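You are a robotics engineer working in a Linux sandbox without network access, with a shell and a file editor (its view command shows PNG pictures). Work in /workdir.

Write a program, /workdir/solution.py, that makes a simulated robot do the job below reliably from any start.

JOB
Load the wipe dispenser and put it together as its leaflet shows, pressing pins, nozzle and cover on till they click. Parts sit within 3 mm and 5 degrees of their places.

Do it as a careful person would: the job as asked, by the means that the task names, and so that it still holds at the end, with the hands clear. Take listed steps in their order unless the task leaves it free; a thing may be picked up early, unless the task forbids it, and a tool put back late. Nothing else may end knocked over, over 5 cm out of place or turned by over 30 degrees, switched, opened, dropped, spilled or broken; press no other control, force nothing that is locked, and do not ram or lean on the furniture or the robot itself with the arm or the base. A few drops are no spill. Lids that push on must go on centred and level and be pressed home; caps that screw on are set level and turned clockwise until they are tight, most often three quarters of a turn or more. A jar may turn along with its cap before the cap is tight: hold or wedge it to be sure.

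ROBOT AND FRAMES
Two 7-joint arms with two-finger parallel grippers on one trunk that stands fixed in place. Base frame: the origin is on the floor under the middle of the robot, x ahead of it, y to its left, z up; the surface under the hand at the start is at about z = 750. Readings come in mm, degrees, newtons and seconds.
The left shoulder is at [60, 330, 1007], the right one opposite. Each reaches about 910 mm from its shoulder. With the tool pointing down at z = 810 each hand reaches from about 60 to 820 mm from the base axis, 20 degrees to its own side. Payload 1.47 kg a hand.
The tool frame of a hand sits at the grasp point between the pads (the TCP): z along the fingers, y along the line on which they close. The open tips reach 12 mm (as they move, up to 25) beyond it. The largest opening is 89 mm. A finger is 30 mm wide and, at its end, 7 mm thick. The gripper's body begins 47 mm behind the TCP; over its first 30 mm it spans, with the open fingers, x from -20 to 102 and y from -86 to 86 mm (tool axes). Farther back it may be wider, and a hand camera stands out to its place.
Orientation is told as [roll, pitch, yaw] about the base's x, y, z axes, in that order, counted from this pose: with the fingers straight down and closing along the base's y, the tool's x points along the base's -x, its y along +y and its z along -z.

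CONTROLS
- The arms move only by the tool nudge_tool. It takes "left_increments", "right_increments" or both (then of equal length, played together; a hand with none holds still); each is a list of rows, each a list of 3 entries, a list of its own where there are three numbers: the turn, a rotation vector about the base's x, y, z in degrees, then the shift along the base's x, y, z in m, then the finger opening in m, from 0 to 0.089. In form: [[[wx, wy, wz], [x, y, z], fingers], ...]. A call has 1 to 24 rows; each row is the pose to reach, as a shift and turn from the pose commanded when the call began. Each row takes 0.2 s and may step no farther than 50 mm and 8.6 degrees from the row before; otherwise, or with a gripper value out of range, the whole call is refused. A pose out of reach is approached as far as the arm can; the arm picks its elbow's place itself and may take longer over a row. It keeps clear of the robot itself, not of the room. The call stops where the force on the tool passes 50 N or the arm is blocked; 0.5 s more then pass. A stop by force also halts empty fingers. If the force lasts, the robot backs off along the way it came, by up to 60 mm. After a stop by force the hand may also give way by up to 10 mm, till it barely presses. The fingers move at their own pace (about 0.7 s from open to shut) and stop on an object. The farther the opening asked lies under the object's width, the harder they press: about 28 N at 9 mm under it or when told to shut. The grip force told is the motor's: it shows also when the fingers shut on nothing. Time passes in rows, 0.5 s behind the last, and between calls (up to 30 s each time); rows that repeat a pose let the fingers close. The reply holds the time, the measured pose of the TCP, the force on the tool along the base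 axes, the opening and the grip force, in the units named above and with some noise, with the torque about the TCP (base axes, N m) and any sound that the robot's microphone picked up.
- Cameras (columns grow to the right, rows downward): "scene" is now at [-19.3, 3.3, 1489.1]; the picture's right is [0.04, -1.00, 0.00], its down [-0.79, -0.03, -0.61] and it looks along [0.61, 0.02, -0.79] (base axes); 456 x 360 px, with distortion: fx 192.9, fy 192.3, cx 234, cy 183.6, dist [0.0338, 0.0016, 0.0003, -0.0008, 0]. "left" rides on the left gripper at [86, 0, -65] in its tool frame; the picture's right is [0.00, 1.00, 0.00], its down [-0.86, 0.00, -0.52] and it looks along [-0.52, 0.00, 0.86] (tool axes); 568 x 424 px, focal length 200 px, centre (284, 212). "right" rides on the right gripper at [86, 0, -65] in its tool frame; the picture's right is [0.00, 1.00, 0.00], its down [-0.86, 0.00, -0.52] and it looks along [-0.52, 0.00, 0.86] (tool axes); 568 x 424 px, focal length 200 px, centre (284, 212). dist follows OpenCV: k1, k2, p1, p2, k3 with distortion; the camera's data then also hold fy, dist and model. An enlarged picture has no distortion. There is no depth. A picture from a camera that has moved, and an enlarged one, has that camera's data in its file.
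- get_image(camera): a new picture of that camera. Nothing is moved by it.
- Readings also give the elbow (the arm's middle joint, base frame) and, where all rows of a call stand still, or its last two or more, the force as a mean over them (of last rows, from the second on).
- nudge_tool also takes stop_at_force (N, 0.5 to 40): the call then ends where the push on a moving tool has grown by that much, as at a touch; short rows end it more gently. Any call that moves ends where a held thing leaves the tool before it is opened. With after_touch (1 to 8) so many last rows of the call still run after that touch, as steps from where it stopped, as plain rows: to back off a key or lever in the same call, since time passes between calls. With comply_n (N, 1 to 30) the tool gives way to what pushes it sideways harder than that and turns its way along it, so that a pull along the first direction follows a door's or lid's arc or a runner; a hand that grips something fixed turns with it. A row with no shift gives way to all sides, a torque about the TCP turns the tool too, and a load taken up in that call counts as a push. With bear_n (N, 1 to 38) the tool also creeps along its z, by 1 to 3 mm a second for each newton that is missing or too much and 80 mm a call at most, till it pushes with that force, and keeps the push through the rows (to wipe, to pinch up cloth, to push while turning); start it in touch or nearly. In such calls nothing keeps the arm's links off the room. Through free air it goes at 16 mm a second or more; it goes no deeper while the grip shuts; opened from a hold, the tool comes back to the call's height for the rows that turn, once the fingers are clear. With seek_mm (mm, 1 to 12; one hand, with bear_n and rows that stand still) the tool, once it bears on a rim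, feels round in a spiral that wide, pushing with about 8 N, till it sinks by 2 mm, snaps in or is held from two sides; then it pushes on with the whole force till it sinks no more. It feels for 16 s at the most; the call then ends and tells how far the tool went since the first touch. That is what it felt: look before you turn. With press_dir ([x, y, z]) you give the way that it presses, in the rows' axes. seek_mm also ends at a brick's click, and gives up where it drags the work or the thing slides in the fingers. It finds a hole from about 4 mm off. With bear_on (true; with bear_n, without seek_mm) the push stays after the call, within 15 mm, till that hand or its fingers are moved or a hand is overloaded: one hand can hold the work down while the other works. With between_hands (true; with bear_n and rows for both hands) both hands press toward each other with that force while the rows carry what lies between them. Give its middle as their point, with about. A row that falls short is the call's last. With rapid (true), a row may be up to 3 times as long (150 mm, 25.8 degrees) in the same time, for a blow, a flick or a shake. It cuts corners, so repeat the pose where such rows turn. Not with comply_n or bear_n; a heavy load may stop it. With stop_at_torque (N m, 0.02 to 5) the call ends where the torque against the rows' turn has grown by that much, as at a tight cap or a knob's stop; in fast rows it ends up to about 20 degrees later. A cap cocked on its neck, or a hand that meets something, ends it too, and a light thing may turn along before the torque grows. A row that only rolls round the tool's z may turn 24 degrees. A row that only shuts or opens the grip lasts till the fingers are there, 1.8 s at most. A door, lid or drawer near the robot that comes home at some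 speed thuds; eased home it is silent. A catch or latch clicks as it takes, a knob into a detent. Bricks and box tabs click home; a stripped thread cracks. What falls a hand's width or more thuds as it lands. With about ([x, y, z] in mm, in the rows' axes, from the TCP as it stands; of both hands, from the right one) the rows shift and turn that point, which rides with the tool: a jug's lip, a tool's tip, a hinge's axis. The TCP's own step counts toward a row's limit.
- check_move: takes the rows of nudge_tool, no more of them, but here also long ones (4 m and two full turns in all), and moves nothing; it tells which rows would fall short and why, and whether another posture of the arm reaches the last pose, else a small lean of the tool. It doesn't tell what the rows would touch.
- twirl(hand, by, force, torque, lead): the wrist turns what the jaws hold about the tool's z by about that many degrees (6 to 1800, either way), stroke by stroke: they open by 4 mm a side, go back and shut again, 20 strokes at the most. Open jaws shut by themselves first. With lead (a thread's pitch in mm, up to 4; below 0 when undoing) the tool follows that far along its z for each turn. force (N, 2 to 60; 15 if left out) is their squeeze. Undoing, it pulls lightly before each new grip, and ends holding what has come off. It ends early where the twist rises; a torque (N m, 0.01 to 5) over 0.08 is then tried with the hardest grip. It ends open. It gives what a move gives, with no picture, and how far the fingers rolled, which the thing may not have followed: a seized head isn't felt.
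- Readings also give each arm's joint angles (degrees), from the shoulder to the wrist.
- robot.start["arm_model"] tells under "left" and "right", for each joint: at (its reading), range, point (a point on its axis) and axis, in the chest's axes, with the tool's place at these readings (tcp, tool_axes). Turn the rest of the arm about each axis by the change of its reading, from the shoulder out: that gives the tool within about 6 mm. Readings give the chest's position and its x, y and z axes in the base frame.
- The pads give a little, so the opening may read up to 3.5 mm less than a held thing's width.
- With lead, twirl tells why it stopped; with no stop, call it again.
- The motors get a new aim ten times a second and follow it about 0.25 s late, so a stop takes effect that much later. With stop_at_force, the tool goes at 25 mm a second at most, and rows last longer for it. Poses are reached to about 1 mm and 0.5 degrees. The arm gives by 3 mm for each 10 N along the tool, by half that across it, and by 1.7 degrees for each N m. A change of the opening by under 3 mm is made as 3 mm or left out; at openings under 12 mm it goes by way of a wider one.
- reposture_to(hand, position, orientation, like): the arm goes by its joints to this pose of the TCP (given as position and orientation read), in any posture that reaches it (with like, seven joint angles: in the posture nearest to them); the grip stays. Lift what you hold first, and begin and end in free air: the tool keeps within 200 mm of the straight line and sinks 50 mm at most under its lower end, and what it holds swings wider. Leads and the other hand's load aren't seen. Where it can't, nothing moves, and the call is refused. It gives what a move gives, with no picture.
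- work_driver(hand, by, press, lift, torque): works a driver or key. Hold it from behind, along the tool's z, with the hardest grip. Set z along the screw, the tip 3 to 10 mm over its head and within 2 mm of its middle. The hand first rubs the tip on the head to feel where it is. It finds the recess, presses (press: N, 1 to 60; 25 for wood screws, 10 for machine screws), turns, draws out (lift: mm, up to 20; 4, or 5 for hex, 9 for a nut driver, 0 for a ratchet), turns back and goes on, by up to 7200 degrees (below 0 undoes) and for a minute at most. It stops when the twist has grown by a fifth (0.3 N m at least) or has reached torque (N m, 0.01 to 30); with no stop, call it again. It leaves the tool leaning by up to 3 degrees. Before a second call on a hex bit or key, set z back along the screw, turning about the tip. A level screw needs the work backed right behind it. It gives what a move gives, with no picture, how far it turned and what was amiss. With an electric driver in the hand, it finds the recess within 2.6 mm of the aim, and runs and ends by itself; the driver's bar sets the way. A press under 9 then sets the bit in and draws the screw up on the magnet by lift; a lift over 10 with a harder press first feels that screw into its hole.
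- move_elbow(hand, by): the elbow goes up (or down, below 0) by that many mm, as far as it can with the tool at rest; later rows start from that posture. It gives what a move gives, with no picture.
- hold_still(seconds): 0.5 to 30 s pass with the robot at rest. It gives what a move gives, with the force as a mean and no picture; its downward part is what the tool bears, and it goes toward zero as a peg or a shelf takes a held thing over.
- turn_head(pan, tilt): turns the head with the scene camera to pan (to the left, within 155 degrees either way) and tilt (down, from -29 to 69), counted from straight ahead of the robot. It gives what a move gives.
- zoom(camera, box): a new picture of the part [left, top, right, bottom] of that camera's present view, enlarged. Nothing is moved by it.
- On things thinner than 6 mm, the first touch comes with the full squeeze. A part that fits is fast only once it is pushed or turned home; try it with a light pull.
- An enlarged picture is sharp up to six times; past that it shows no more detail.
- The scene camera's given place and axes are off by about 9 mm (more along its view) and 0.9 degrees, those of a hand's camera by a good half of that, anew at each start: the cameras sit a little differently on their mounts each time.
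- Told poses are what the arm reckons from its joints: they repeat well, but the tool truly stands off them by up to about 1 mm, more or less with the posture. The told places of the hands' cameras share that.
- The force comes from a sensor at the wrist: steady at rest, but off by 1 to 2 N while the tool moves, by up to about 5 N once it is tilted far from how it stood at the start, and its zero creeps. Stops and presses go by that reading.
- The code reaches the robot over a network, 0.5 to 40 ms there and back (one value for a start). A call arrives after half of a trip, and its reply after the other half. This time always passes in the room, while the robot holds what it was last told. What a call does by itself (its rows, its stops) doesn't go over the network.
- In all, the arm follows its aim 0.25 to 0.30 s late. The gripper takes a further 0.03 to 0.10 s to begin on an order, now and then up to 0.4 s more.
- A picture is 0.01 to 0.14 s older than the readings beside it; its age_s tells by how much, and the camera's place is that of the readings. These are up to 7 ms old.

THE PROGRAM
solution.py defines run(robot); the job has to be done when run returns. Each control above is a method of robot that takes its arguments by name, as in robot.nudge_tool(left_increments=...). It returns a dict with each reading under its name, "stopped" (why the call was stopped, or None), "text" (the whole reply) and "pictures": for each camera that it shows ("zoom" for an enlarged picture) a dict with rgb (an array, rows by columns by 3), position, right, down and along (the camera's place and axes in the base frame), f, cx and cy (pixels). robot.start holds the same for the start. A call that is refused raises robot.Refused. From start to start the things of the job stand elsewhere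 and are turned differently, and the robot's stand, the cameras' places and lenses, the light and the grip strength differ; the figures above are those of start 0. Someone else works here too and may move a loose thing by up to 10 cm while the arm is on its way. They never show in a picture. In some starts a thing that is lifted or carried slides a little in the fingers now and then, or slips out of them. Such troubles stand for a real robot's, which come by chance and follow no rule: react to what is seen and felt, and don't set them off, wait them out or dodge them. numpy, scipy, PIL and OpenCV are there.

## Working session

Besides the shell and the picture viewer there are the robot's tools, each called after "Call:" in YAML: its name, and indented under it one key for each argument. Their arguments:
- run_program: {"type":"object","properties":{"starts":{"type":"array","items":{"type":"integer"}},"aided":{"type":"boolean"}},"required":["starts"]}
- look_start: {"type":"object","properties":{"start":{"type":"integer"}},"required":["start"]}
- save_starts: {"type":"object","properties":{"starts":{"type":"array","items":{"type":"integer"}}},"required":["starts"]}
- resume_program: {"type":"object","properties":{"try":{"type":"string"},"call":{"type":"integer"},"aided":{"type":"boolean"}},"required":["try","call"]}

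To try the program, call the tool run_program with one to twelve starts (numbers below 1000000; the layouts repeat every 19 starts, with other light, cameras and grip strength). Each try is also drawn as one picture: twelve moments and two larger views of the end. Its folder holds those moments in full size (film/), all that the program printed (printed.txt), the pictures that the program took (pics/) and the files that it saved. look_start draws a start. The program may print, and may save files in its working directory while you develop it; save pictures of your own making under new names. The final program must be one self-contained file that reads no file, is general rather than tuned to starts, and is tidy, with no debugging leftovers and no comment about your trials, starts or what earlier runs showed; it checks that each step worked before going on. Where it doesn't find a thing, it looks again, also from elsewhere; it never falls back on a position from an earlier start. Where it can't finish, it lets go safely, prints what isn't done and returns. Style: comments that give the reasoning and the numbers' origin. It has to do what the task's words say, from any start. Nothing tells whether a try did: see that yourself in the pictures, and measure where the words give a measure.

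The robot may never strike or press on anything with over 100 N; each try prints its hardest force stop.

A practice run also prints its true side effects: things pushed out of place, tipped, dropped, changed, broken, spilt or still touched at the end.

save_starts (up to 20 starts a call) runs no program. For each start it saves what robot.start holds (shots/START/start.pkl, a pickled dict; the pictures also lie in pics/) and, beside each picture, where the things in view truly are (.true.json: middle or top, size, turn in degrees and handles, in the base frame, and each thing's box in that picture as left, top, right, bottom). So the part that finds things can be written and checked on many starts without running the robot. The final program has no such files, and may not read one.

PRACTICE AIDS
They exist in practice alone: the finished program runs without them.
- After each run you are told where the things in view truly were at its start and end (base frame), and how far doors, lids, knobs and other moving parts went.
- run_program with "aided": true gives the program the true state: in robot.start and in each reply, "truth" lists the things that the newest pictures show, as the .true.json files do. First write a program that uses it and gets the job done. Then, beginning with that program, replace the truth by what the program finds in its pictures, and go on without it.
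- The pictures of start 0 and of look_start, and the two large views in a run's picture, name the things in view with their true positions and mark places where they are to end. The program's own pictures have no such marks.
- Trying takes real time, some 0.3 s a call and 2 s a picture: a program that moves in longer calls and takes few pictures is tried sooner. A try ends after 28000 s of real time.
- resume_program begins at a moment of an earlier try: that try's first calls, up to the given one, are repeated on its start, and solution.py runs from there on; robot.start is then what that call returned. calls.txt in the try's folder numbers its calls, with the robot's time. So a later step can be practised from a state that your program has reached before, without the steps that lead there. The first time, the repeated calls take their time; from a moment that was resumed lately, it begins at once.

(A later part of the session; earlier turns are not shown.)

```bash
cd /workdir; cat src/g_plan.py
```

```text
# ---------------------------------------------------------------- grasps and plans

class Grasp:
    """A pinch across a part; `tool` is the tool's pose in the part's frame.

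    end: the middle of the fingertips, along the part's x and over its origin.
    tilt: about the line on which they close.  twin: the hand is turned half round.
    play: how much wider than the part they stand on the way in.
    frame: the frame in which these are told, if not the part's own.
    short: how far over its seat the part has to be let go. None if it can't be set in
    with this grasp, which then only serves to lay it down anew."""

    def __init__(self, width, shut, end, tilt, frame=np.eye(4), twin=False, play=16, cost=0.0, short=None):
        self.tool = (frame @ pose((end[0], 0, end[1]), pitch=tilt) @ DOWN
                     @ pose((0, 0, -tip_reach(width)), yaw=180 * twin))
        self.frame, self.width, self.shut, self.wide = frame, width, shut, width + play
        self.short, self.final = short, short is not None
        self.cost = cost + (16 - play) / 4


@lru_cache(maxsize=None)
def grasps(shape):
    """The shape's grasps, cheapest first."""
    def upright(width, shut, low, leans, frames=(np.eye(4),), cost=0, short=0):
        """leans: pairs of a tilt, taken both ways, and how far the fingertips then move aside to
        stay in the case's cut-outs or on the part. Their lowest corner lies `low` over the origin."""
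        return [Grasp(width, shut, (-aside, low + 15 * abs(np.sin(np.radians(tilt)))), tilt, frame,
                      play=play, cost=cost + abs(tilt) / 8 + abs(aside) / 9, short=short)
                for tilt, aside in sorted({(s * t, s * a) for t, a in leans for s in (1, -1)})
                for frame in frames for play in (16, 8)]

    def edges(places, axis):
        """Frames whose z points out of a slab's edge and whose y lies along its thickness."""
        return [pose(at) @ axis @ pose(yaw=yaw) for at in places for yaw in (0, 180)]

    slight, steep = ((0, 0), (10, 5)), ((0, 0), (15, 10), (25, 10))
    # Sponge, wipes and rubber are squeezed with a few newtons only, by aiming just under their width.
    if shape is PAD or shape is REFILL:
        (length, width, height), give, low = shape.size, *((6, 2.5) if shape is PAD else (2, 4))
        found = upright(width, width - give, low, slight)
        # One that has fallen may be free only near an end, or stand on an edge.
        found += upright(width, width - give, low, (*steep, (42, 10)),
                         [pose((x, 0, 0)) for x in range(-60, 61, 15)], short=None)
        frames = (edges([(x, width / 2 - 16, height / 2) for x in (-45, 0, 45)], pose(roll=-90))
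                  + edges([(length / 2 - 18, 0, height / 2)], pose(pitch=90) @ pose(yaw=90)))
        found += upright(height, height - give, 0, steep, frames, 4, short=None)
    elif shape is PLATE:
        found = upright(24, 0, 4.5, (*slight, (20, 5)))
        found += upright(68, 0, 4.5, steep, [pose(yaw=90)], 2, short=None)  # its collar from end to end
    elif shape is WINDOW:
        found = upright(4, 0, 46, slight)
        # Lying flat, it is taken across its width with a corner of each finger, 10 mm from its top.
        # The other corners then meet the case's rim before the window is home.
        for tilt, cost in ((45, 2), (35, 2.5), (55, 3)):
            across, down = 15 * pose(yaw=tilt)[:2, 0]
            found += [Grasp(55, 0, (2.8 - across, 49 - down), -tilt, pose(yaw=90), play=play, cost=cost,
                            short=14 + 2 * down) for play in (16, 8)]
        # To lay it down anew, also from above either way, or by a side edge.
        for width, yaw in ((55, 90), (59, 0)):
            frames = [pose((0, -2, 29.5), roll=-90) @ pose(yaw=yaw + a) @ pose((x, 0, 0))
                      for a in (0, 180) for x in (0, -14, 14)]
            found += upright(width, 0, 0.4, slight, frames, short=None)
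        found += upright(4, 0, 0, steep, edges([(15, 0, 29.5)], pose(pitch=90)), 3, short=None)
    elif shape is LID:
        found = upright(48, 0, 13.5, steep, [pose(yaw=yaw) for yaw in range(0, 180, 15)])
    elif shape is NOZZLE:
        found = upright(38, 33, 9.5, steep, short=3) + upright(38, 33, 5, [(45, 3)], short=None)
    elif shape is COVER:
        found = upright(18, 0, 15.5, steep, short=3) + upright(48, 0, 3, [(45, 3)], short=None)
    else:
        # A pin lies with its x axis down, 8 mm over the ground. To go in, it is held by the head
        # with fingers that lean by 30 to 45 degrees, and so keep off both the ground and the lid.
        found = [Grasp(16, 0, end, tilt, play=play, cost=cost, short=8.5) for play in (16, 8)
                 for end, tilt, cost in (((-3.9, 16), -37, 0), ((-2.5, 17.6), -45, 1), ((-5, 15.3), -30, 0.5))]
        # Standing on its head, it is taken by the shank, at an angle that lets it be laid down.
        found += [Grasp(7.2, 0, end, tilt, twin=tilt < -135, play=play, cost=1)
                  for play in (16, 8) for end, tilt in (((5, 3), -125), ((-1, 6), -145))]
        # Lying, it can also be taken from above: across the head or from end to end. Between
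        # case and rack that takes leaning fingers, and the pin near one of their corners.
        leans = ((0, 0), (0, 10), (0, 13), (15, 4), (15, 12), (30, 7), (30, 13), (42, 8), (42, 13))
        for width, along, yaws, cost in ((16, 20.5, (0, 180), 0), (27, 13.5, (90, -90), 1),
                                         (18, 20.5, (22, -22, 158, -158), 5)):
            frames = [pose((8, 0, along), pitch=-90) @ pose(yaw=yaw) for yaw in yaws]
            found += upright(width, 0, 0.7, leans, frames, cost, short=None)
        shank = [pose((8, 0, along), pitch=-90) @ pose(yaw=yaw) for yaw in (0, 180) for along in (-0.5, -7)]
        found += upright(7.2, 0, 0.7, [(0, 0), (10, 0)], shank, 2, short=None)
    return sorted(found, key=lambda grasp: grasp.cost)


def alike(shape, T):
    """The poses in which a part looks the same as at T. A round one that leans, or lies,
    gets one with its x axis pointing downhill."""
    if shape is WINDOW and T[2, 2] < 0.9:
        return [T @ end @ pose(yaw=yaw) for end in (pose(), pose((0, 0, 59), roll=180)) for yaw in (0, 180)]
    if not shape.round:
        return [T, T @ pose(yaw=180)]
    spin = heading(-T[2, :2])
    lying = abs(T[2, 2]) < 0.4
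    return [T @ pose(yaw=spin + step) for step in range(0, 1 if lying else 360, 15)]


def topples(shape, grasp):
    """A slab that is held by its faces can't be laid flat, only stood aslant and let topple."""
    return shape in SLABS and grasp.width == shape.size.min()


def resting(shape, grasp):
    """How a part is turned when it is laid down."""
    if topples(shape, grasp):
        return pose(roll=25) @ inverse(grasp.frame)
    return {PIN: pose(pitch=90), WINDOW: pose(roll=90)}.get(shape, pose())


def touching(point, lean, side, yaw):
    """The tool pose with the shut fingertips on a point, leaning toward the heading `side`."""
    return (pose(point + 10 * np.sin(np.radians(lean)) * UP, yaw=side) @ pose(pitch=lean)
            @ pose(yaw=yaw) @ DOWN @ pose((0, 0, -tip_reach(0))))


HOVER = 100  # from how far back along the tool a part is first looked at


class Planner:
    """Chooses among arms, grasps and the poses in which a part is alike."""

    def __init__(self, scene):
        self.scene = scene
        self.failed = []  # (arm, tool pose) pairs that came to nothing, and aren't tried again
        self.taken = []  # places at which something unseen was felt to lie
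        self.missed = None  # the arm that found no way in with the present part; the other one is next

    def best(self, arm, poses, openings, but, enough, rise, back=0):
        """Of these tool poses the one with the most room and the easiest reach: (score, pose).

        The hand must be able to come from `back` along its own axis, and to `rise` straight up.
        More room than `enough` counts no more. None if no pose is free."""
        found, most = None, -np.inf
        solved = [(arm.chain.solve(T), T) for T in poses if T[2, 2] < -0.4 and not any(
            a is arm and max(map(norm, offset(T, F))) < 6 for a, F in self.failed)]
        for joints, T in sorted(solved, key=lambda pair: -arm.chain.ease(pair[0])):
            bonus = min(arm.chain.ease(joints), 30) / 8
            if bonus < 0 or enough + bonus <= most:
                break
            room = min(self.scene.room(arm, T, joints, opening, but, skim=True) for opening in openings)
            if room < 0.5 or min(room, enough) + bonus <= most:
                continue
            way = [raised(T, rise), T @ pose((0, 0, -back))]
            if min(arm.chain.ease(arm.chain.solve(W, joints)) for W in way) < 0:
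                continue
            way += [raised(T, 25)] + [T @ pose((0, 0, -d)) for d in (12, 30, 60) if d < back]
            room = min(room, enough, *(self.scene.room(arm, W, joints, max(openings), but, skim=True)
                                       for W in way))
            if room >= 0.5 and room + bonus > most:
                found, most = (room + bonus, T), room + bonus
        return found

    def to_take(self, arm, part, grasp, T=None):
        poses = [A @ grasp.tool for A in alike(part.shape, part.pose if T is None else T)]
        return self.best(arm, poses, (grasp.wide, grasp.width), [part], 6, 60, HOVER)

    def adjust(self, arm, part, grasp, planned, noise):
        """The planned tool pose, moved along with a part that was measured anew; None if it isn't
        free. A change of less than `noise` mm and degrees leaves it as free as it was."""
        T = min((A @ grasp.tool for A in alike(part.shape, part.pose)),
                key=lambda T: norm(offset(planned, T)[1]))
        shift, turn = map(norm, offset(planned, T))
        if max(shift, turn) < noise or (
                turn < 20 and self.best(arm, [T], (grasp.wide, grasp.width), [part], 6, 60, 30)):
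            return T
        return None

    def to_put(self, arm, part, tool, width, T):
        """How to let go of a part at T; `tool` is the tool's pose in the part's frame."""
        return self.best(arm, [A @ tool for A in alike(part.shape, T)], (width, width + 8), [part], 3, 72)

    def choose(self, parts, goal, arms=None):
        """The best (part, arm, grasp, tool pose) to pick with: one that also brings the part to
        goal if there is any, else one to lay it down anew."""
        arms = arms or self.scene.arms
        puts = {}
        for direct in (True, False):
            found, most = None, -np.inf
            for grasp, arm, part in itertools.product(grasps(parts[0].shape), arms, parts):
                # The hand on the part's side of the board has the shorter way.
                cost = grasp.cost + norm((part.middle - arm.chain.shoulder)[1]) / 300 + 6 * (arm is self.missed)
                if (direct and not grasp.final) or 9.75 + 6.75 * direct - cost <= most:
                    continue
                if direct and (arm, grasp) not in puts:
                    puts[arm, grasp] = self.to_put(arm, part, grasp.tool, grasp.width, raised(goal, grasp.short))
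                put = puts[arm, grasp] if direct else (0,)
                take = put and 9.75 + put[0] - cost > most and self.to_take(arm, part, grasp)
                if take and take[0] + put[0] - cost > most:
                    found, most = (part, arm, grasp, take[1]), take[0] + put[0] - cost
            if found:
                return found
        return None

    def to_touch(self, part, point, arms, leans=(0,), shift=(0, 0, 0)):
        """The arm and the tool pose that put the shut fingertips on a point, free to move on by shift."""
        arms = sorted(arms, key=lambda a: a is not self.scene.active)
        for lean, arm in itertools.product(leans, arms):
            poses = [touching(point, lean, side, yaw) for side in range(0, 360, 45 if lean else 360)
                     for yaw in range(0, 360, 30 if lean else 20)]
            while found := self.best(arm, poses, (0,), [part], 6, 60):
                if all(self.best(arm, [moved(found[1], np.multiply(k, shift))], (0,), [part], 1, 60)
                       for k in (1, 0.5)):
                    return arm, found[1]
                poses = [T for T in poses if T is not found[1]]
        return None

    def to_steady(self, pin):
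        """The arm and the tool pose that hold the lid down between its collar and the far pins,
        leaning away from the hand that presses this one. None if there is no such pose."""
        scene = self.scene
        end = np.sign(pin.local[0, 3])
        point, away = apply(scene.case.pose, (-48 * end, 0, LID_TOP)), -end * scene.case.pose[:3, 0]
        arm = max(scene.arms, key=lambda a: a.chain.shoulder @ away)
        for lean in (30, 20, 40):
            poses = [touching(point, lean, heading(away), yaw) for yaw in (90, 110, 180, 250, 270)]
            if found := self.best(arm, poses, (0,), [scene.lid], 6, 60):
                return arm, found[1]
        return None

    def to_drag(self, part):
        """How to draw a part by its top into the open and toward the robot: (arm, tool pose, shift), or None."""
        scene, shape = self.scene, part.shape
        others = scene.things([part])
        # If need be, it may push other loose parts aside, but no pin, which would roll away.
        firm = scene.things([part] + [p for p in scene.loose() if p.shape is not PIN])
        firm.append((LEAFLET, scene.board @ LEAFLET_ON_BOARD))

        def space(shift, solids=firm):
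            return gap(apply(moved(part.pose, shift), shape.skin), solids, 50)

        def worth(shift):
            """It is enough if one end gets free. Past x = 600 the arms reach down only in few ways."""
            ends = apply(moved(part.pose, shift), shape.middle + np.outer((-0.4, 0.4), (shape.size[0], 0, 0)))
            return (max(gap(end[None], others, 80) for end in ends) + min(scene.inset(part.middle + shift), 40)
                    + 3 * min(space(shift, others), 0) - norm(shift) / 8 - max(part.middle[0] + shift[0] - 600, 0) / 2)

        # On its way it may graze something by 3 mm: it then turns about the fingertips.
        shifts = [pose(yaw=yaw)[:3, 0] * way for yaw in range(0, 360, 10) for way in (35, 70, 110, 150)]
        shifts = [shift for shift in shifts if scene.inset(part.middle + shift) > 20 and space(shift) > 0
                  and all(space(k * shift) > min(space(0 * UP), 0) - 3 for k in np.linspace(0.1, 0.9, 9))]
        for shift in sorted(shifts, key=worth, reverse=True)[:12]:
            # The lid's middle is open.
            for along in ((0, 40, -40) if shape.span > 60 else (0,))[shape is LID:]:
                point = apply(part.pose, shape.middle + (along, 0, 0))
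                point[2] += 100 * (1 - shape.crossing(part.pose, point + 100 * UP, point[None], 0.1)[0])
                if touch := self.to_touch(part, point, scene.arms, (0, 15, 30), shift):
                    return (*touch, shift)
        return None

    def stopover(self, arm, part, grasp, goal):
        """A tool pose at which to lay the held part on the board, so that it can be taken to goal
        from there; failing that, any free one."""
        scene, shape, tool, width = self.scene, part.shape, inverse(part.local), grasp.width
        rest = resting(shape, grasp)
        if shape is PIN:  # spun so that the fingers stand level on either side
            tool = pose(yaw=-heading(tool[:2, 2])) @ tool
        finals = [g for g in grasps(shape) if g.final and g.wide == g.width + 16][:6]
        finals = [(a, g) for a in scene.arms for g in finals
                  if self.to_put(a, part, g.tool, g.width, raised(goal, g.short))]
        finals = [(a, g) for a, g in finals if a is not self.missed] or finals
        things, margin = scene.things(), shape.span + 15
        places = grid(np.arange(-240, 241, 40), np.linspace(margin - 160, 160 - margin, 7)).reshape(-1, 3)
        places = [at for at in apply(scene.board, places)
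                  if all(norm((at - point)[:2]) > margin + 40 for point in self.taken)]
        places.sort(key=lambda at: (  # roomy ones first, then near ones
            -gap(at[None] + 8 * UP, things, margin + 20), norm((at - part.middle)[:2])))
        spare = None
        for at in places[:14]:
            for yaw in range(0, 360, 360 if shape.round and shape is not PIN else 30):
                T = pose(yaw=yaw) @ rest
                T = settle(shape, moved(T, at + 50 * UP - apply(T, shape.middle)), -UP, scene.ground())
                if gap(apply(T, shape.skin), things, AMPLE) < AMPLE:
                    continue
                # Fingers that reach under the part keep it that much off the ground.
                lowest = min(apply(T @ tool, finger_points(round(w)))[:, 2].min() for w in (width, width + 8))
                put = self.to_put(arm, part, tool, width, raised(T, max(at[2] + 0.3 - lowest, 0)))
                if put and (topples(shape, grasp)
                            or any((self.to_take(a, part, g, T) or (0,))[0] > 7 for a, g in finals)):
                    return put[1]
                spare = put[1] if put and spare is None else spare
        if spare is None:
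            raise Retry(f'there is no place to lay the {shape.name} down')
        return spare


# The leaflet's order, with each part's seat in the case's frame. Pad, refills and plate
# stack on the floor; the lid's ribs reach 6 mm, pins 16 mm and the nozzle's plug 8 mm down.
STEPS = [(PAD, pose((0, 0, CASE_FLOOR))), (REFILL, pose((0, 0, CASE_FLOOR + 10))),
         (REFILL, pose((0, 0, CASE_FLOOR + 26))), (PLATE, pose((0, 0, CASE_FLOOR + 42))),
         (WINDOW, pose((0, GROOVE, CASE_FLOOR))), (WINDOW, pose((0, -GROOVE, CASE_FLOOR))),
         (LID, pose((0, 0, CASE_TOP - 6))), *[(PIN, pose((*hole, LID_TOP - 16))) for hole in HOLES],
         (NOZZLE, pose((0, 0, COLLAR_TOP - 8))), (COVER, pose((0, 0, COLLAR_TOP)))]
STANDING = {PIN: 11.5, NOZZLE: 4.5, COVER: 6}  # the parts that click, and how high they stand till then
```

```bash
cd /workdir; cat src/h_eyes.py
```

```text
# ---------------------------------------------------------------- looking around

def around(shape, T, margin):
    """The corners of a box round the shape, `margin` mm wider on each side."""
    corners = np.array(list(itertools.product((-1, 1), repeat=3)))
    return apply(T, shape.middle + corners * (shape.size / 2 + margin))


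class Eyes:
    """Takes the hand cameras where they are needed, and keeps the scene up to date."""

    def __init__(self, scene):
        self.scene = scene
        self.sighting = None  # the first shot of the case, and its pose in that camera's frame
        self.doubts = []  # (shape, point): where a part was lost sight of
        self.hints = []  # (support, shape, point): where one showed, but in no usual pose
        self.rounds = 0  # surveys that left something missing

    def go(self, arm, T):
        """Moves an arm to T. Only one is out at a time."""
        scene = self.scene
        if scene.active not in (None, arm):
            scene.park(scene.active)
        scene.active = arm
        scene.travel(arm, T)

    def view(self, arm, point, distance, yaws, tilts):
        """Aims the camera at a point, from the first free one of these sides. False if none is."""
        side = np.sign(arm.chain.shoulder[1])
        for tilt, yaw in itertools.product(tilts, yaws):
            T = view_pose(point, distance, side * yaw, tilt)
            if self.scene.room_at(arm, T) > 10:
                self.go(arm, T)
                return True
        return False

    def overlook(self, point, distance, yaw, tilts=(12, -5, 28, -22, 40)):
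        """A shot of the surroundings of a point from above, by the nearer free hand, or None."""
        for arm in sorted(self.scene.arms, key=lambda a: (bool(a.held), norm(a.chain.shoulder - point))):
            if self.view(arm, point, distance, yaw + np.array([0, 20, 50, 80, 130]), tilts):
                return arm.look(point + 0.6 * distance * grid((-1, 1), (-1, 1)).reshape(-1, 3))
        return None

    def fit_case(self, shot, T, turns=(0,)):
        """Fits the case in a shot of a camera that may sit up to 18 mm off along its view."""
        sight = shot.camera[:3, 3] - apply(T, CASE.middle)
        best = (T, 0.0)
        for turn, depth in itertools.product(turns, (0, -6, 6, -12, 12, -18, 18)):
            guess = moved(T, depth * sight / norm(sight), turn * UP)
            best = max(best, fit(CASE, guess, [shot], (30, 30, 30, 1, 1, 8), shift=22, reach=4),
                       key=lambda result: result[1])
            if best[1] > 0.9:
                break
        mark(shot, CASE, *best)  #DEV
        return best

    def find_case(self):
        """Looks for the empty case from high above. The board lies under its first place."""
        scene, arm = self.scene, self.scene.arms[0]
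        for x, y, yaw in ((480, 30, 25), (560, 100, 90), (480, -100, 150)):
            below = pose((x, y, TABLE_TOP + BOARD_THICKNESS), yaw=-90)
            if not self.view(arm, below[:3, 3], 470, (yaw, yaw + 20), (12, -5, 28)):
                continue
            for at, yaw in spots(arm.look(), CASE, below, level(1000, 600)):
                T = pose((*at[:2], below[2, 3]), yaw=yaw)
                shot = arm.look(around(CASE, T, 35))
                T, share = self.fit_case(shot, T, (0, -10, 10))
                if share > 0.7:
                    # The case looks the same from both ends; its y is taken to point forward.
                    T = T if T[0, 1] > 0 else T @ pose(yaw=180)
                    scene.case = Part(CASE, levelled(T, below[2, 3]))
                    scene.parts = [scene.case]
                    if self.sighting is None:
                        self.sighting = (shot, inverse(shot.camera) @ T)
                        scene.board = scene.case.pose @ inverse(CASE_ON_BOARD)
                    return
        raise Retry('the case is not to be seen')

    def calibrate(self, arm):
        """The cameras sit some millimetres off their told places, more than the fits allow.
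        Six slanting views of the case from all round show by how much."""
        views, case = [], self.scene.case
        for yaw, tilts in ((25, (-25, -12, 35)), (70, (-22, 35, -10)), (110, (25, 12, -10)),
                           (150, (-22, 40, 28)), (195, (40, 28, -10)), (235, (-22, 35, 12))):
            if self.view(arm, case.middle, 240, (yaw,), tilts):
                shot = arm.look(around(CASE, case.pose, 22))
                T, share = self.fit_case(shot, case.pose)
                if share > 0.7:
                    views.append((shot, T))
        if len(views) >= 4:
            T, scatter = calibrate(arm, views)
            log('calibrated', arm.side, len(views), T, scatter, inverse(MOUNT) @ arm.mount)  #DEV
            if scatter < 0.35:  # twice what the edges' noise gives; more means that the case was moved
                return T
        arm.mount = MOUNT
        raise Retry(f'the {arm.side} camera does not see the case clearly')

    def prepare(self):
        scene = self.scene
        for arm in scene.arms:
            scene.park(arm)
        self.find_case()
        left, right = (self.calibrate(arm) for arm in scene.arms)
        if norm(offset(left, right)[0]) > 5:
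            raise Retry('the case was moved')
        scene.case.put(moved(left, *np.divide(offset(left, right), 2)))
        shot, seen = self.sighting
        first = levelled(shot.camera @ seen, scene.case.pose[2, 3])
        stayed = norm(offset(first, scene.case.pose)[0]) < 6
        log('first sighting', first, stayed)  #DEV
        scene.board = (scene.case.pose if stayed else first) @ inverse(CASE_ON_BOARD)

    def top_shot(self, arm):
        top = self.scene.lid or self.scene.case
        return arm.look(around(top.shape, top.pose, 8), [(arm.held.shape, arm.held.pose)] if arm.held else [])

    def track(self, shots, shift=5):
        """Measures anew where the case stands: by its rim or, once that is on, by the lid."""
        scene = self.scene
        top = scene.lid or scene.case
        seat = inverse(scene.case.pose) @ top.pose
        T, share = fit(top.shape, levelled(scene.case.pose, scene.board[2, 3]) @ seat, shots,
                       (5, 5, 1.5, 0.2, 0.2, 3), scene.things([top, scene.case]), shift=shift)
        for shot in shots: mark(shot, top.shape, T, share)  #DEV
        log('track', T @ inverse(seat), share, len(shots))  #DEV
        if share > 0.6:
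            scene.case.put(T @ inverse(seat))
        return share > 0.6

    def retrieve_case(self):
        """Finds the case after it has been moved."""
        scene = self.scene
        top, last = scene.lid or scene.case, scene.case.pose
        frame = raised(scene.board, top.pose[2, 3] - last[2, 3])
        for yaw in (25, 110, 200):
            shot = self.overlook(top.middle, 330, yaw)
            for at, turn in spots(shot, top.shape, frame, level(900, 400)) if shot else ():
                turn += 180 * (angle(pose(yaw=turn)[:3, 0], last[:3, 0]) > 90)
                for doubt in (0, -7, 7):
                    scene.case.put(pose((*at[:2], last[2, 3]), yaw=turn + doubt))
                    if self.track([shot], 20) and self.track([self.top_shot(shot.arm)]):
                        return
            scene.case.put(last)
        raise Retry('the case is not to be seen')

    def doubt(self, part, radius=0.0):
        """Forgets a part and the loose ones round it; the next survey begins there."""
        self.doubts.append((part.shape, part.middle))
        gone = [part] + [p for p in self.scene.loose() if norm(p.middle - part.middle) < radius]
        self.scene.parts = [p for p in self.scene.parts if p not in gone]

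    def survey(self, wanted, step):
        """Looks on till the loose parts are all known: `wanted` lists their shapes.
        step: the shape and seat of the part that is next to go in."""
        scene = self.scene
        doubts, self.doubts, self.hints = self.doubts, [], []
        for shape, point in doubts:
            self.scan(wanted, (*apply(inverse(scene.board), point)[:2], 280, 25), step)
            self.hunt(wanted, shape, point)
        places = [(200, -20, 370, 25), (-200, -20, 370, 25), (0, -110, 300, 90), (0, 130, 300, 200),
                  *[(x, y, 270, 120) for x in (310, 130, -130, -310) for y in (-110, 90)]]
        if scene.active is scene.arms[0]:
            places[:2] = places[1::-1]
        for place in places:
            self.scan(wanted, place)
        for _, shape, point in sorted(self.hints, key=lambda hint: -hint[0])[:3]:
            self.hunt(wanted, shape, point)
        if step[0] in self.missing(wanted) and self.rounds:  # it may have fallen on or into the case
            self.scan(wanted, (*CASE_ON_BOARD[:2, 3], 280, 25), step)
            self.hunt(wanted, step[0], scene.case.middle)
        self.rounds += bool(self.missing(wanted))

    def missing(self, wanted):
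        """The plate comes first: in part or as a whole it can pass for a window or a refill."""
        shapes = [s for s in dict.fromkeys(wanted) if len(self.scene.loose(s)) < wanted.count(s)]
        return sorted(shapes, key=lambda s: (s is not PLATE, -s.span))

    def register(self, shape, T):
        """Takes a find for a new part, unless it lies in a known one. Only the lid has parts in it."""
        scene = self.scene
        known = [(p.shape, p.pose) for p in scene.parts if p is not scene.lid]
        if gap(apply(T, [shape.middle]), known, 5) > 1.5:
            scene.parts.append(Part(shape, T))
            log('found', shape.name, T)  #DEV

    def scan(self, wanted, place, step=(None, None)):
        """Seeks the missing parts in their usual poses, from over a place (x, y, distance, yaw)."""
        if not self.missing(wanted):
            return
        x, y, distance, yaw = place
        # Other sides give other glare and show what stood hidden.
        shot = self.overlook(apply(self.scene.board, (x, y, 0)), distance, (yaw + 70 * self.rounds) % 210)
        for shape in self.missing(wanted) if shot else ():
            found = self.in_seats(shot, shape, step[1] if shape is step[0] else None)
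            if shape is not WINDOW or PLATE not in self.missing(wanted):
                found = itertools.chain(found, self.on_ground(shot, shape))
            for T in found:
                self.register(shape, T)
                if shape not in self.missing(wanted):
                    break

    def in_case(self, arm, shape, T, but=()):
        """The pose and support of a part that is to stand in the case at about T."""
        model, others, lean = (WINDOW_TOP, (), 0.5) if shape is WINDOW else (shape, self.scene.things(but), 3)
        shot = arm.look(around(model, T, 12))
        T, share = fit(model, T, [shot], (2, 2, 2, lean, lean, 3), others, shift=4)
        mark(shot, model, T, share)  #DEV
        log('in case', inverse(self.scene.case.pose) @ T, share)  #DEV
        return T, share

    def in_seats(self, shot, shape, seat):
        """The poses of windows in their holder, and of a part that has fallen into its seat."""
        scene = self.scene
        for slot in WINDOWS_ON_BOARD * (shape is WINDOW):
            T = scene.board @ slot
            if shot.inside(shot.project(around(shape, T, 0))[0]).all():
                close = shot.arm.look(around(shape, T, 12))
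                T, share = fit(shape, T, [close], SLOTTED, scene.things(), shift=5, axes=T[:3, :3])
                mark(close, shape, T, share)  #DEV
                log('slot', T, share)  #DEV
                if share > 0.7:
                    yield T
        if seat is not None and shot.inside(shot.project(around(shape, scene.case.pose @ seat, 0))[0]).all():
            heights = {STANDING.get(shape, 0) * k for k in (0, 0.5, 1)}
            T, share = max((self.in_case(shot.arm, shape, scene.case.pose @ raised(seat, h)) for h in heights),
                           key=lambda result: result[1])
            if share > 0.7:
                yield T

    def on_ground(self, shot, shape):
        """The poses of parts that lie on the board, on the table or over the edge between them."""
        scene = self.scene
        known = [(p.shape, p.pose) for p in scene.parts] + [(LEAFLET, scene.board @ LEAFLET_ON_BOARD)]
        for at, yaw in spots(shot, shape, scene.board, GROUND, known):
            T, share = locate(scene, shape, shot, at, yaw, scene.screens())
            mark(shot, shape, T, share)  #DEV
            if 0.4 < share < 0.9:  # an enlarged picture settles the doubt
                close = shot.arm.look(around(shape, T, 15))
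                T, share = locate(scene, shape, close, at, heading(T[:3, 0]), scene.screens())
                mark(close, shape, T, share)  #DEV
            log('spot', shape.name, T, share)  #DEV
            if share > (0.7 if self.rounds else 0.8):
                yield T
            else:
                self.hints.append((share, shape, at))

    def hunt(self, wanted, shape, point):
        """Seeks a missing part in any pose near a point: from above, and slanting from two sides."""
        if shape not in self.missing(wanted):
            return
        point = np.array([*point[:2], self.scene.board[2, 3] + 35])
        shots = [self.overlook(point, 250, (yaw + 70 * self.rounds) % 210, tilts)
                 for yaw, tilts in ((25, (-14, 38, -5)), (115, (-14, 38, 28)), (115, (12, 28, -5)))]
        shots = [shot for shot in shots if shot]
        T, share = discover(self.scene, shape, shots, point) if len(shots) > 1 else (None, 0.0)
        log('hunt', shape.name, point, T, share, len(shots))  #DEV
        hunted(self.scene, shape, shots, point, T, share)  #DEV
        if share > 0.7:
            self.register(shape, T)
```

```bash
cd /workdir; cat src/i_job.py
```

```text
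# ---------------------------------------------------------------- the job

TRIES = 12  # for each step; drawing a part out of a corner may take several
# Where to try a part, in steps of its play along the case's x and y, while it finds no way in.
PROBES = [(0, 0), (0, 0), (1, 0), (-1, 0), (0, 1), (0, -1), (1, 1), (-1, -1), (1, -1), (-1, 1)]


def seated(shape, T, seat):
    """Whether a part at T is in its seat, or needs only a push from above to get there."""
    shift = offset(seat, T)[0]
    lean, swing = angle(T[:3, 2], UP), angle(T[:3, 0], seat[:3, 0])
    if shape in STANDING:
        return norm(shift[:2]) < 2.5 and lean < 10 and shift[2] < STANDING[shape] + 3
    return (norm(shift[:2]) < 2.8 and lean < 3.5 and min(swing, 180 - swing) < 4
            and shift[2] < {WINDOW: 46}.get(shape, 3))


class Job:
    def __init__(self, robot):
        self.arms = [Arm(robot, side) for side in ('left', 'right')]
        self.scene = Scene(self.arms)
        self.eyes, self.planner = Eyes(self.scene), Planner(self.scene)
        self.refused = robot.Refused
        self.todo = list(STEPS)
        self.placed = None  # the part of the present step, once it is let go at its seat

    @property
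    def carrier(self):
        return next((arm for arm in self.arms if arm.held), None)

    def survey(self):
        wanted = [shape for shape, _ in self.todo]
        for part in (self.placed, self.carrier and self.carrier.held):
            if part:
                wanted.remove(part.shape)
        self.eyes.survey(wanted, self.todo[0])

    # ------------------------------------------------------------ taking and letting go

    def sight(self, arm, part, earlier=()):
        """Measures a loose part anew in an enlarged shot, together with earlier ones."""
        shape, T, others = part.shape, part.pose, self.scene.screens([part])
        shot = arm.look(around(shape, T, 6 if earlier else 14))
        lean = angle(T[:3, 2], UP) % 90
        slack, axes = (TIPPED if 2 < lean < 88 else LEVEL), np.eye(3)
        if shape is WINDOW and T[2, 2] > 0.98:
            slack, axes = SLOTTED, levelled(T, 0)[:3, :3]
        if earlier:  # two views tell the height as well
            slack = np.maximum(slack, (0, 0, 1.5, 0, 0, 0))
            T, share = fit(shape, T, [shot, *earlier], slack, others, 2, axes=axes)
        else:
            T, share = fit(shape, T, [shot], slack, others, shift=8, axes=axes)
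            if share < 0.8:
                at = apply(T, shape.middle + 6 * (shape is PIN) * UP)
                T, share = max((T, share), locate(self.scene, shape, shot, at, heading(T[:3, 0]), others),
                               key=lambda result: result[1])
        mark(shot, shape, T, share)  #DEV
        log('near' if earlier else 'far', T, share)  #DEV
        if share < 0.5:
            self.eyes.doubt(part)
            raise Retry(f'the {shape.name} is not where it was')
        # What seems to reach into the ground is measured too low.
        part.put(raised(T, -gap(apply(T, shape.skin), self.scene.ground(), 0)))
        return shot

    def pick(self, parts, goal):
        """Takes one of the parts, if possible so that it can go straight to goal."""
        plan = self.planner.choose(parts, goal)
        for noise in (0, 1.5, 3):  # in a tight place each new look would call for a new plan
            if plan is None:
                self.drag(parts)
                raise Retry(f'the {parts[0].shape.name} lies where the fingers do not fit')
            part, arm, grasp, T = plan
            log('pick', part.shape.name, arm.side, T @ DOWN, grasp.width, grasp.wide, grasp.short)  #DEV
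            arm.order = grasp.wide
            self.planner.failed.append((arm, T))  # till the hand has got there
            self.eyes.go(arm, T @ pose((0, 0, -HOVER)))
            self.planner.failed.pop()
            far = self.sight(arm, part)
            T = self.planner.adjust(arm, part, grasp, T, noise)
            if T is not None:
                break
            plan = self.planner.choose(parts, goal)
        else:
            self.eyes.doubt(part)
            raise Retry(f'no grasp on the {part.shape.name} holds good at a close look')
        arm.order = grasp.wide
        self.eyes.go(arm, T @ pose((0, 0, -28)))
        hold = inverse(part.pose) @ T
        self.sight(arm, part, [far])
        T = part.pose @ hold
        self.planner.failed.append((arm, T))
        arm.align(T @ pose((0, 0, -20)), 1.0)
        for _ in range(2):  # the force reading alone may end a move, as it is 1 to 2 N off
            if arm.feel(offset(arm.aim, T)[0], 3, 4.0) and norm(offset(arm.tool, T)[0]) > 1.5:
                log('touch at pick', offset(arm.tool, T)[0])  #DEV
                continue
            break
        if norm(offset(arm.tool, T)[0]) > 3:
            self.eyes.doubt(part, 150)
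            raise Retry(f'the fingers met something beside the {part.shape.name}')
        arm.grip(grasp.shut)
        log('gripped', arm.opening, arm.squeeze, offset(arm.tool, T)[0])  #DEV
        if not max(grasp.width - 5, grasp.shut + 1) < arm.opening < grasp.width + 3:
            arm.grip(grasp.wide)
            self.eyes.doubt(part)
            raise Retry(f'the fingers missed the {part.shape.name}')
        self.planner.failed.pop()
        # The fingers draw the part to their middle and square; along them it stays as it lay.
        shift, turn = offset(np.eye(4), inverse(arm.tool) @ T)
        arm.taken = pose(shift * (1, 0, 1), pitch=turn[1]) @ inverse(grasp.tool)
        part.holder, part.local = arm, arm.taken
        arm.held, arm.grasp = part, grasp
        arm.glide(raised(arm.aim, 40), 10)
        return arm

    def drag(self, parts):
        """Draws one of the parts into the open: at 4 N the rubber fingertips hold it better
        than the board does. In any case the parts are then looked for anew."""
        plan = next(((part, *way) for part in parts if (way := self.planner.to_drag(part))), None)
        if plan:
            part, arm, T, shift = plan
            log('drag', part.shape.name, part.pose, shift)  #DEV
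            arm.order = 0
            self.eyes.go(arm, raised(T, 60))
            self.sight(arm, part)
            arm.glide(raised(T, 25))
            if arm.feel(-30 * UP, 1.5, 2):
                arm.play([arm.aim] * 2 + line(arm.aim, moved(arm.aim, shift), 8), bear_n=4,
                         press_dir=[0, 0, -1])
                arm.aim = arm.tool
                part.put(moved(part.pose, shift))
            arm.lift(70)
        for part in parts:
            self.eyes.doubt(part, 150)
        self.planner.failed = []

    def in_hand(self, arm):
        """Measures how the part lies between the fingers: it may have slid, or swung about them."""
        part, shape = arm.held, arm.held.shape
        shot = arm.look(around(shape, part.pose, 10))
        slack, swings = (1, 1, 2, 1, 2.5, 1), (0, -10, 10, -20, 20)
        if shape in (PAD, NOZZLE):
            shape = shape.squashed(part.local[1, :3], arm.opening / arm.grasp.width)
        elif arm.grasp.width == WINDOW.size[1]:  # seen edge on, it shows no more than a slide
            slack, swings = (0.3, 0.15, 4, 0.15, 0.3, 0.15), (0,)
        pinch = pose((0, 0, tip_reach(arm.opening) - 6))
        best, most = None, 0.45
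        for swing, slide in itertools.product(swings, (0, 4, 8)):
            guess = arm.tool @ pinch @ pose(pitch=swing) @ inverse(pinch) @ arm.taken
            T, share = fit(shape, raised(guess, -slide), [shot], slack, axes=arm.tool[:3, :3])
            if share - 0.1 * bool(swing) > most + 0.03:
                best, most = T, share - 0.1 * bool(swing)
            if most > 0.9:
                break
        if best is not None:
            mark(shot, part.shape, best, most)  #DEV
            part.put(best, arm)
        log('in hand', apply(part.local, shape.middle) - apply(arm.taken, shape.middle), offset(arm.taken, part.local)[1], most)  #DEV

    def release(self, arm, play=8):
        part, arm.held = arm.held, None
        part.put(part.pose)
        arm.grip(max(arm.grasp.width + play, 14))
        arm.glide(raised(arm.aim, 70), 15)

    def lay_down(self, arm, goal):
        """Lays the held part on a free place of the board, ready to be taken to goal."""
        part, shape = arm.held, arm.held.shape
        self.in_hand(arm)
        T = self.planner.stopover(arm, part, arm.grasp, goal)
        self.eyes.go(arm, raised(T, 30))
        if arm.feel(-30 * UP, 3) and arm.tool[2, 3] - T[2, 3] > 6:
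            self.planner.taken.append(part.middle)
            for other in self.scene.loose():
                if norm(other.middle - part.middle) < 200:
                    self.eyes.doubt(other)
            raise Retry(f'something lies where the {shape.name} was to go')
        if topples(shape, arm.grasp):
            self.release(arm, 60)
            self.eyes.doubt(part)
            return
        self.release(arm)
        # It comes to rest on the side that is lowest.
        down = part.pose[:3, 1 if shape is WINDOW else 2]
        level = down * (1, 1, 0) if shape is PIN else np.sign(down[2]) * UP
        T = moved(part.pose, turn=np.cross(down, level) / max(norm(np.cross(down, level)), 1e-9) * angle(down, level))
        part.put(settle(shape, T, -UP, self.scene.ground()))
        log('staged', part.pose)  #DEV

    # ------------------------------------------------------------ setting in

    def insert(self, arm, seat):
        """Sets the held part in at its seat. False if that can't be done with the present hold."""
        scene, eyes = self.scene, self.eyes
        part, shape, short = arm.held, arm.held.shape, arm.grasp.short
        rim = {PIN: LID_TOP, NOZZLE: COLLAR_TOP, COVER: COLLAR_TOP + 9}.get(shape, CASE_TOP) - seat[2, 3]
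        play = {WINDOW: 0.8, PIN: 1.5}.get(shape, 2.0)  # what clearance and chamfers forgive
        # From this height over its seat on, a part is guided and can be let go.
        enough = {WINDOW: 44, PAD: 8, REFILL: 8, PLATE: 8}.get(shape, rim - 2.5)

        def target(height, probe=(0, 0)):
            return scene.case.pose @ moved(seat, (*np.multiply(probe, play), height)) @ inverse(part.local)

        def plan(seats):
            """Of these seats, which are alike, the one that the hand gets to best."""
            tools = [scene.case.pose @ raised(S, short + 2) @ inverse(part.local) for S in seats]
            put = self.planner.best(arm, tools, (arm.grasp.width, arm.grasp.width + 8), [part], 3, 70)
            return put and next((S,) for S, T in zip(seats, tools) if T is put[1])

        for k, probe in enumerate(PROBES):
            # The hand stays turned as it is, so that the probes work against one and the same error.
            if not (chosen := (k and plan([seat])) or plan(alike(shape, seat))):
                return False
            seat = chosen[0]
            # Seen from two heights with the hand turned as it will be, the seat and the part
            # share the errors of camera and arm, which then cancel. The first look is from as
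            # steeply above as the arm allows.
            looks = [moved(target(rim + up), -target(0)[:3, 0] * (aside, aside, 0))
                     for up, aside in ((70, 40), (34, 40), (20, 40), (34, 0), (12, 0))[shape is not PIN:]]
            eyes.go(arm, next((T for T in looks if scene.room_at(arm, T) > 4), looks[-1]))
            self.in_hand(arm)
            shots = [eyes.top_shot(arm)]
            if not eyes.track(shots):
                eyes.retrieve_case()
                continue
            if not plan([seat]):
                continue
            arm.glide(target(rim + 10))
            self.in_hand(arm)
            if shape in (WINDOW, *STANDING):
                eyes.track(shots + [eyes.top_shot(arm)], 0)
            arm.align(target(rim + 4, probe), 0.4 * play)
            log('aligned', probe, offset(arm.tool, target(rim + 4, probe))[0])  #DEV
            height = self.lower(arm, target(0)[2, 3], short, rim, enough)
            if height < enough:
                self.release(arm, 20 if shape is PIN else 8)  # a pin may sway
                stands = shape in STANDING or (shape is WINDOW and height > 2)
                part.put(scene.case.pose @ raised(seat, height * stands), scene.case)
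                self.placed = part
                return True
            arm.glide(raised(arm.aim, rim + 10 - height), 10)
        self.planner.missed = arm
        return False

    def lower(self, arm, home, short, rim, enough):
        """Lowers the held part by touch; returns how far it then is over its seat.

        home is the tool's height with the part in its seat. Under the rim, rubbing may end
        a move early, so it goes on with a little more force."""
        arm.clicks, zero, shape = 0, arm.force, arm.held.shape
        for force in (3, 5, 8):
            try:
                arm.feel((home + (short or -3.5) - arm.tool[2, 3]) * UP, 2, force)
            except Slipped:
                if arm.tool[2, 3] - home > enough:
                    raise
                return arm.tool[2, 3] - home
            height = arm.tool[2, 3] - home
            log('lowered', arm.held.shape.name, bool(arm.stopped), height, arm.force)  #DEV
            if height < (enough if shape is PIN else short + 2.5) or (force > 3 and height > rim - 2):
                break
        # A pin that merely stands in its hole may topple out. It takes 6 to 10 N to make it stick.
        if shape is PIN and height < enough:
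            for push in arm.bear_down(zero):
                if push > 13 or arm.tool[2, 3] - home < short + 0.7:
                    break
            height = arm.tool[2, 3] - home
            log('stuck', height, push)  #DEV
            arm.play([arm.tool] * 2)
        return height

    def lose(self, part):
        """Forgets where a part is; it will be looked for where it was last."""
        self.eyes.doubt(part)
        self.placed = None

    def check(self, arm, seat):
        """Looks whether the part that was let go stands in its seat: from where the hand is,
        and, if that leaves a doubt, from other sides."""
        scene, part = self.scene, self.placed
        for yaw, tilt in ((None, None), (25, 12), (115, -14), (205, 38)):
            if yaw and not self.eyes.view(arm, part.middle, 200, (yaw, yaw + 30), (tilt, 12, -5, 28)):
                continue
            if part.shape is LID:  # it hides the case's rim, and may have drawn the case along
                scene.lid = part
                self.eyes.track([self.eyes.top_shot(arm)])
                scene.lid = None
            home = scene.case.pose @ seat
            # A window that was let go high in its grooves may have slid down by itself.
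            slid = part.shape is WINDOW and part.pose[2, 3] > home[2, 3] + 3
            for guess in (part.pose, home) if slid else (part.pose,):
                T, share = self.eyes.in_case(arm, part.shape, guess, [part])
                if share > 0.65 and seated(part.shape, T, home):
                    return T
        self.lose(part)
        raise Retry(f'the {part.shape.name} does not sit right')

    def steady(self, pin):
        """Lays one hand's shut fingertips on the lid, ready to hold it down. Returns that arm."""
        if not (found := self.planner.to_steady(pin)):
            return None
        arm, T = found
        arm.order = 0
        self.eyes.go(arm, raised(T, 14))
        arm.feel(-20 * UP, 2)
        self.scene.active = None  # it stays while the other hand works
        return arm

    def push_home(self, part, seat, helper):
        """Presses a part down with the shut fingertips: till it clicks, or, if it has no click, till
        it is felt to stand on its seat. Returns the arm and how high the part then is over its seat."""
        shape = part.shape
        point = apply(part.pose, (shape.size[2] + 8) * UP)
        arms = [a for a in self.arms if a is not helper]
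        if not (found := self.planner.to_touch(part, point, arms, (0, 6, 12))):
            raise Retry(f'the {shape.name} cannot be reached')
        arm, over = found
        # The case stands on the board, whose height is known better than one look tells the case's.
        home = over[2, 3] - point[2] + self.scene.board[2, 3] + seat[2, 3] + shape.size[2]
        arm.order = 0
        self.eyes.go(arm, raised(over, 10))
        arm.align(over, 0.8)
        zero = arm.force
        arm.feel((home - 3 - over[2, 3]) * UP, 2)
        if helper:  # only now, as a stop at a touch takes the push off both hands
            helper.bear(15)
        for push in arm.bear_down(zero):
            height, clicked = arm.tool[2, 3] - home, any(a.clicks for a in self.arms)
            if push > (41 if shape in STANDING else 12) or height < -5:
                break
            if clicked and height < 1.5 and push > (15 if height < 0.5 else 22):
                break
        arm.lift(50)
        return arm, height

    def press(self, part, seat):
        """Presses a part home, and looks whether it is.

        A pin sits only 9 mm inside the case's foot, where the jolt of its snap can tip the
        light case out from under the finger. So the other hand holds the far half down."""
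        helper = self.steady(part) if part.shape is PIN else None
        try:
            arm, height = self.push_home(part, seat, helper)
        finally:
            if helper:
                helper.lift(50)
                self.scene.park(helper)
        part.put(self.scene.case.pose @ raised(seat, height * (height > 2)), self.scene.case)
        if height < -4:
            self.lose(part)
            raise Retry(f'the {part.shape.name} is not in its seat')
        self.check(arm, seat)
        if height > 2:
            raise Retry(f'the {part.shape.name} does not go home')

    def step(self):
        """Does the first of the steps that are still to do, going on from where it has got to."""
        shape, seat = self.todo[0]
        for _ in range(5):
            goal = self.scene.case.pose @ seat
            if self.eyes.doubts or not (self.placed or self.carrier or self.scene.loose(shape)):
                self.survey()
            for part in self.scene.loose(shape):
                if seated(shape, part.pose, goal):  # it has fallen into place
                    part.put(part.pose, self.scene.case)
                    self.placed = part
            if self.placed:
                break
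            if not (self.carrier or self.scene.loose(shape)):
                raise Retry(f'no {shape.name} is to be seen')
            arm = self.carrier or self.pick(self.scene.loose(shape), goal)
            if arm.grasp.final and self.insert(arm, seat):
                seen = self.check(arm, seat)
                if shape in (WINDOW, *STANDING):  # it is pressed where it stands
                    self.placed.put(seen, self.scene.case)
            else:
                self.lay_down(arm, goal)
        if not self.placed:
            raise Retry(f'the {shape.name} does not go in')
        if shape in STANDING or (shape is WINDOW and self.placed.local[2, 3] > seat[2, 3] + 1):
            self.press(self.placed, seat)
        if shape is LID:
            self.scene.lid = self.placed
        self.placed = self.planner.missed = None
        for arm in self.arms:
            arm.clicks = 0
        self.todo.pop(0)
        print(f'In place: {shape.name}.')

    def secure(self):
        """A pin that lies at the board's edge, or beside the board, may roll off the table at
        the first jolt. It is laid in a safe place before anything else is touched."""
        goal = self.scene.case.pose @ next(seat for shape, seat in STEPS if shape is PIN)
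        if not self.carrier:
            self.survey()
        for _ in range(4):
            risky = [p for p in self.scene.loose(PIN) if abs(p.pose[2, 2]) < 0.7
                     and self.scene.inset(apply(p.pose, 21 * UP)) < 12]
            if not (risky or self.carrier):
                break
            self.lay_down(self.carrier or self.pick(risky, goal), goal)

    # ------------------------------------------------------------ keeping at it

    def recover(self, trouble):
        arm = self.scene.active
        if arm is None:
            return
        if isinstance(trouble, Slipped):
            arm = self.carrier
            self.lose(arm.held)
            arm.held = None
        # Up, over whatever may lie there now, but no farther than the arm reaches with ease.
        arm.aim, chain = arm.tool, arm.chain
        way = line(arm.aim, raised(arm.aim, max(TABLE_TOP + 190 - arm.aim[2, 3], 0)), 15)
        least = min(chain.ease(arm.joints), 0) - 5
        arm.play(list(itertools.takewhile(lambda T: chain.ease(chain.solve(T, arm.joints)) > least, way)))

    def persist(self, action):
        """Does the action, starting anew after each trouble."""
        trouble = None
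        for _ in range(TRIES):
            try:
                if trouble:
                    self.recover(trouble)
                return action()
            except (Retry, self.refused, np.linalg.LinAlgError) as error:
                trouble = error
                print(f'Setback: {trouble}.')
                log('RETRY', trouble)  #DEV
        raise Retry(trouble)

    def let_go(self):
        """Puts down what a hand still holds: on a free place or, failing that, right below."""
        arm = self.carrier
        if arm is None:
            return
        try:
            self.lay_down(arm, self.scene.case.pose @ self.todo[0][1])
        except (Retry, self.refused):
            if arm.held:
                arm.feel((TABLE_TOP - arm.aim[2, 3]) * UP, 3)
                self.release(arm)

    def withdraw(self):
        self.let_go()
        for arm in sorted(self.arms, key=lambda a: a is not self.scene.active):
            self.scene.park(arm)


def run(robot):
    job = Job(robot)
    try:
        job.persist(job.eyes.prepare)
        job.persist(job.secure)
        while job.todo:
            job.persist(job.step)
        print('The dispenser is loaded and put together.')
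    except Exception as trouble:  # whatever it was, the hands still have to let go and get clear
        print(f'Stopped: {trouble}. Not done:', ', '.join(shape.name for shape, _ in job.todo))
    try:
        job.persist(job.withdraw)
    except Exception as trouble:
        print(f'The hands are not parked: {trouble}.')
```

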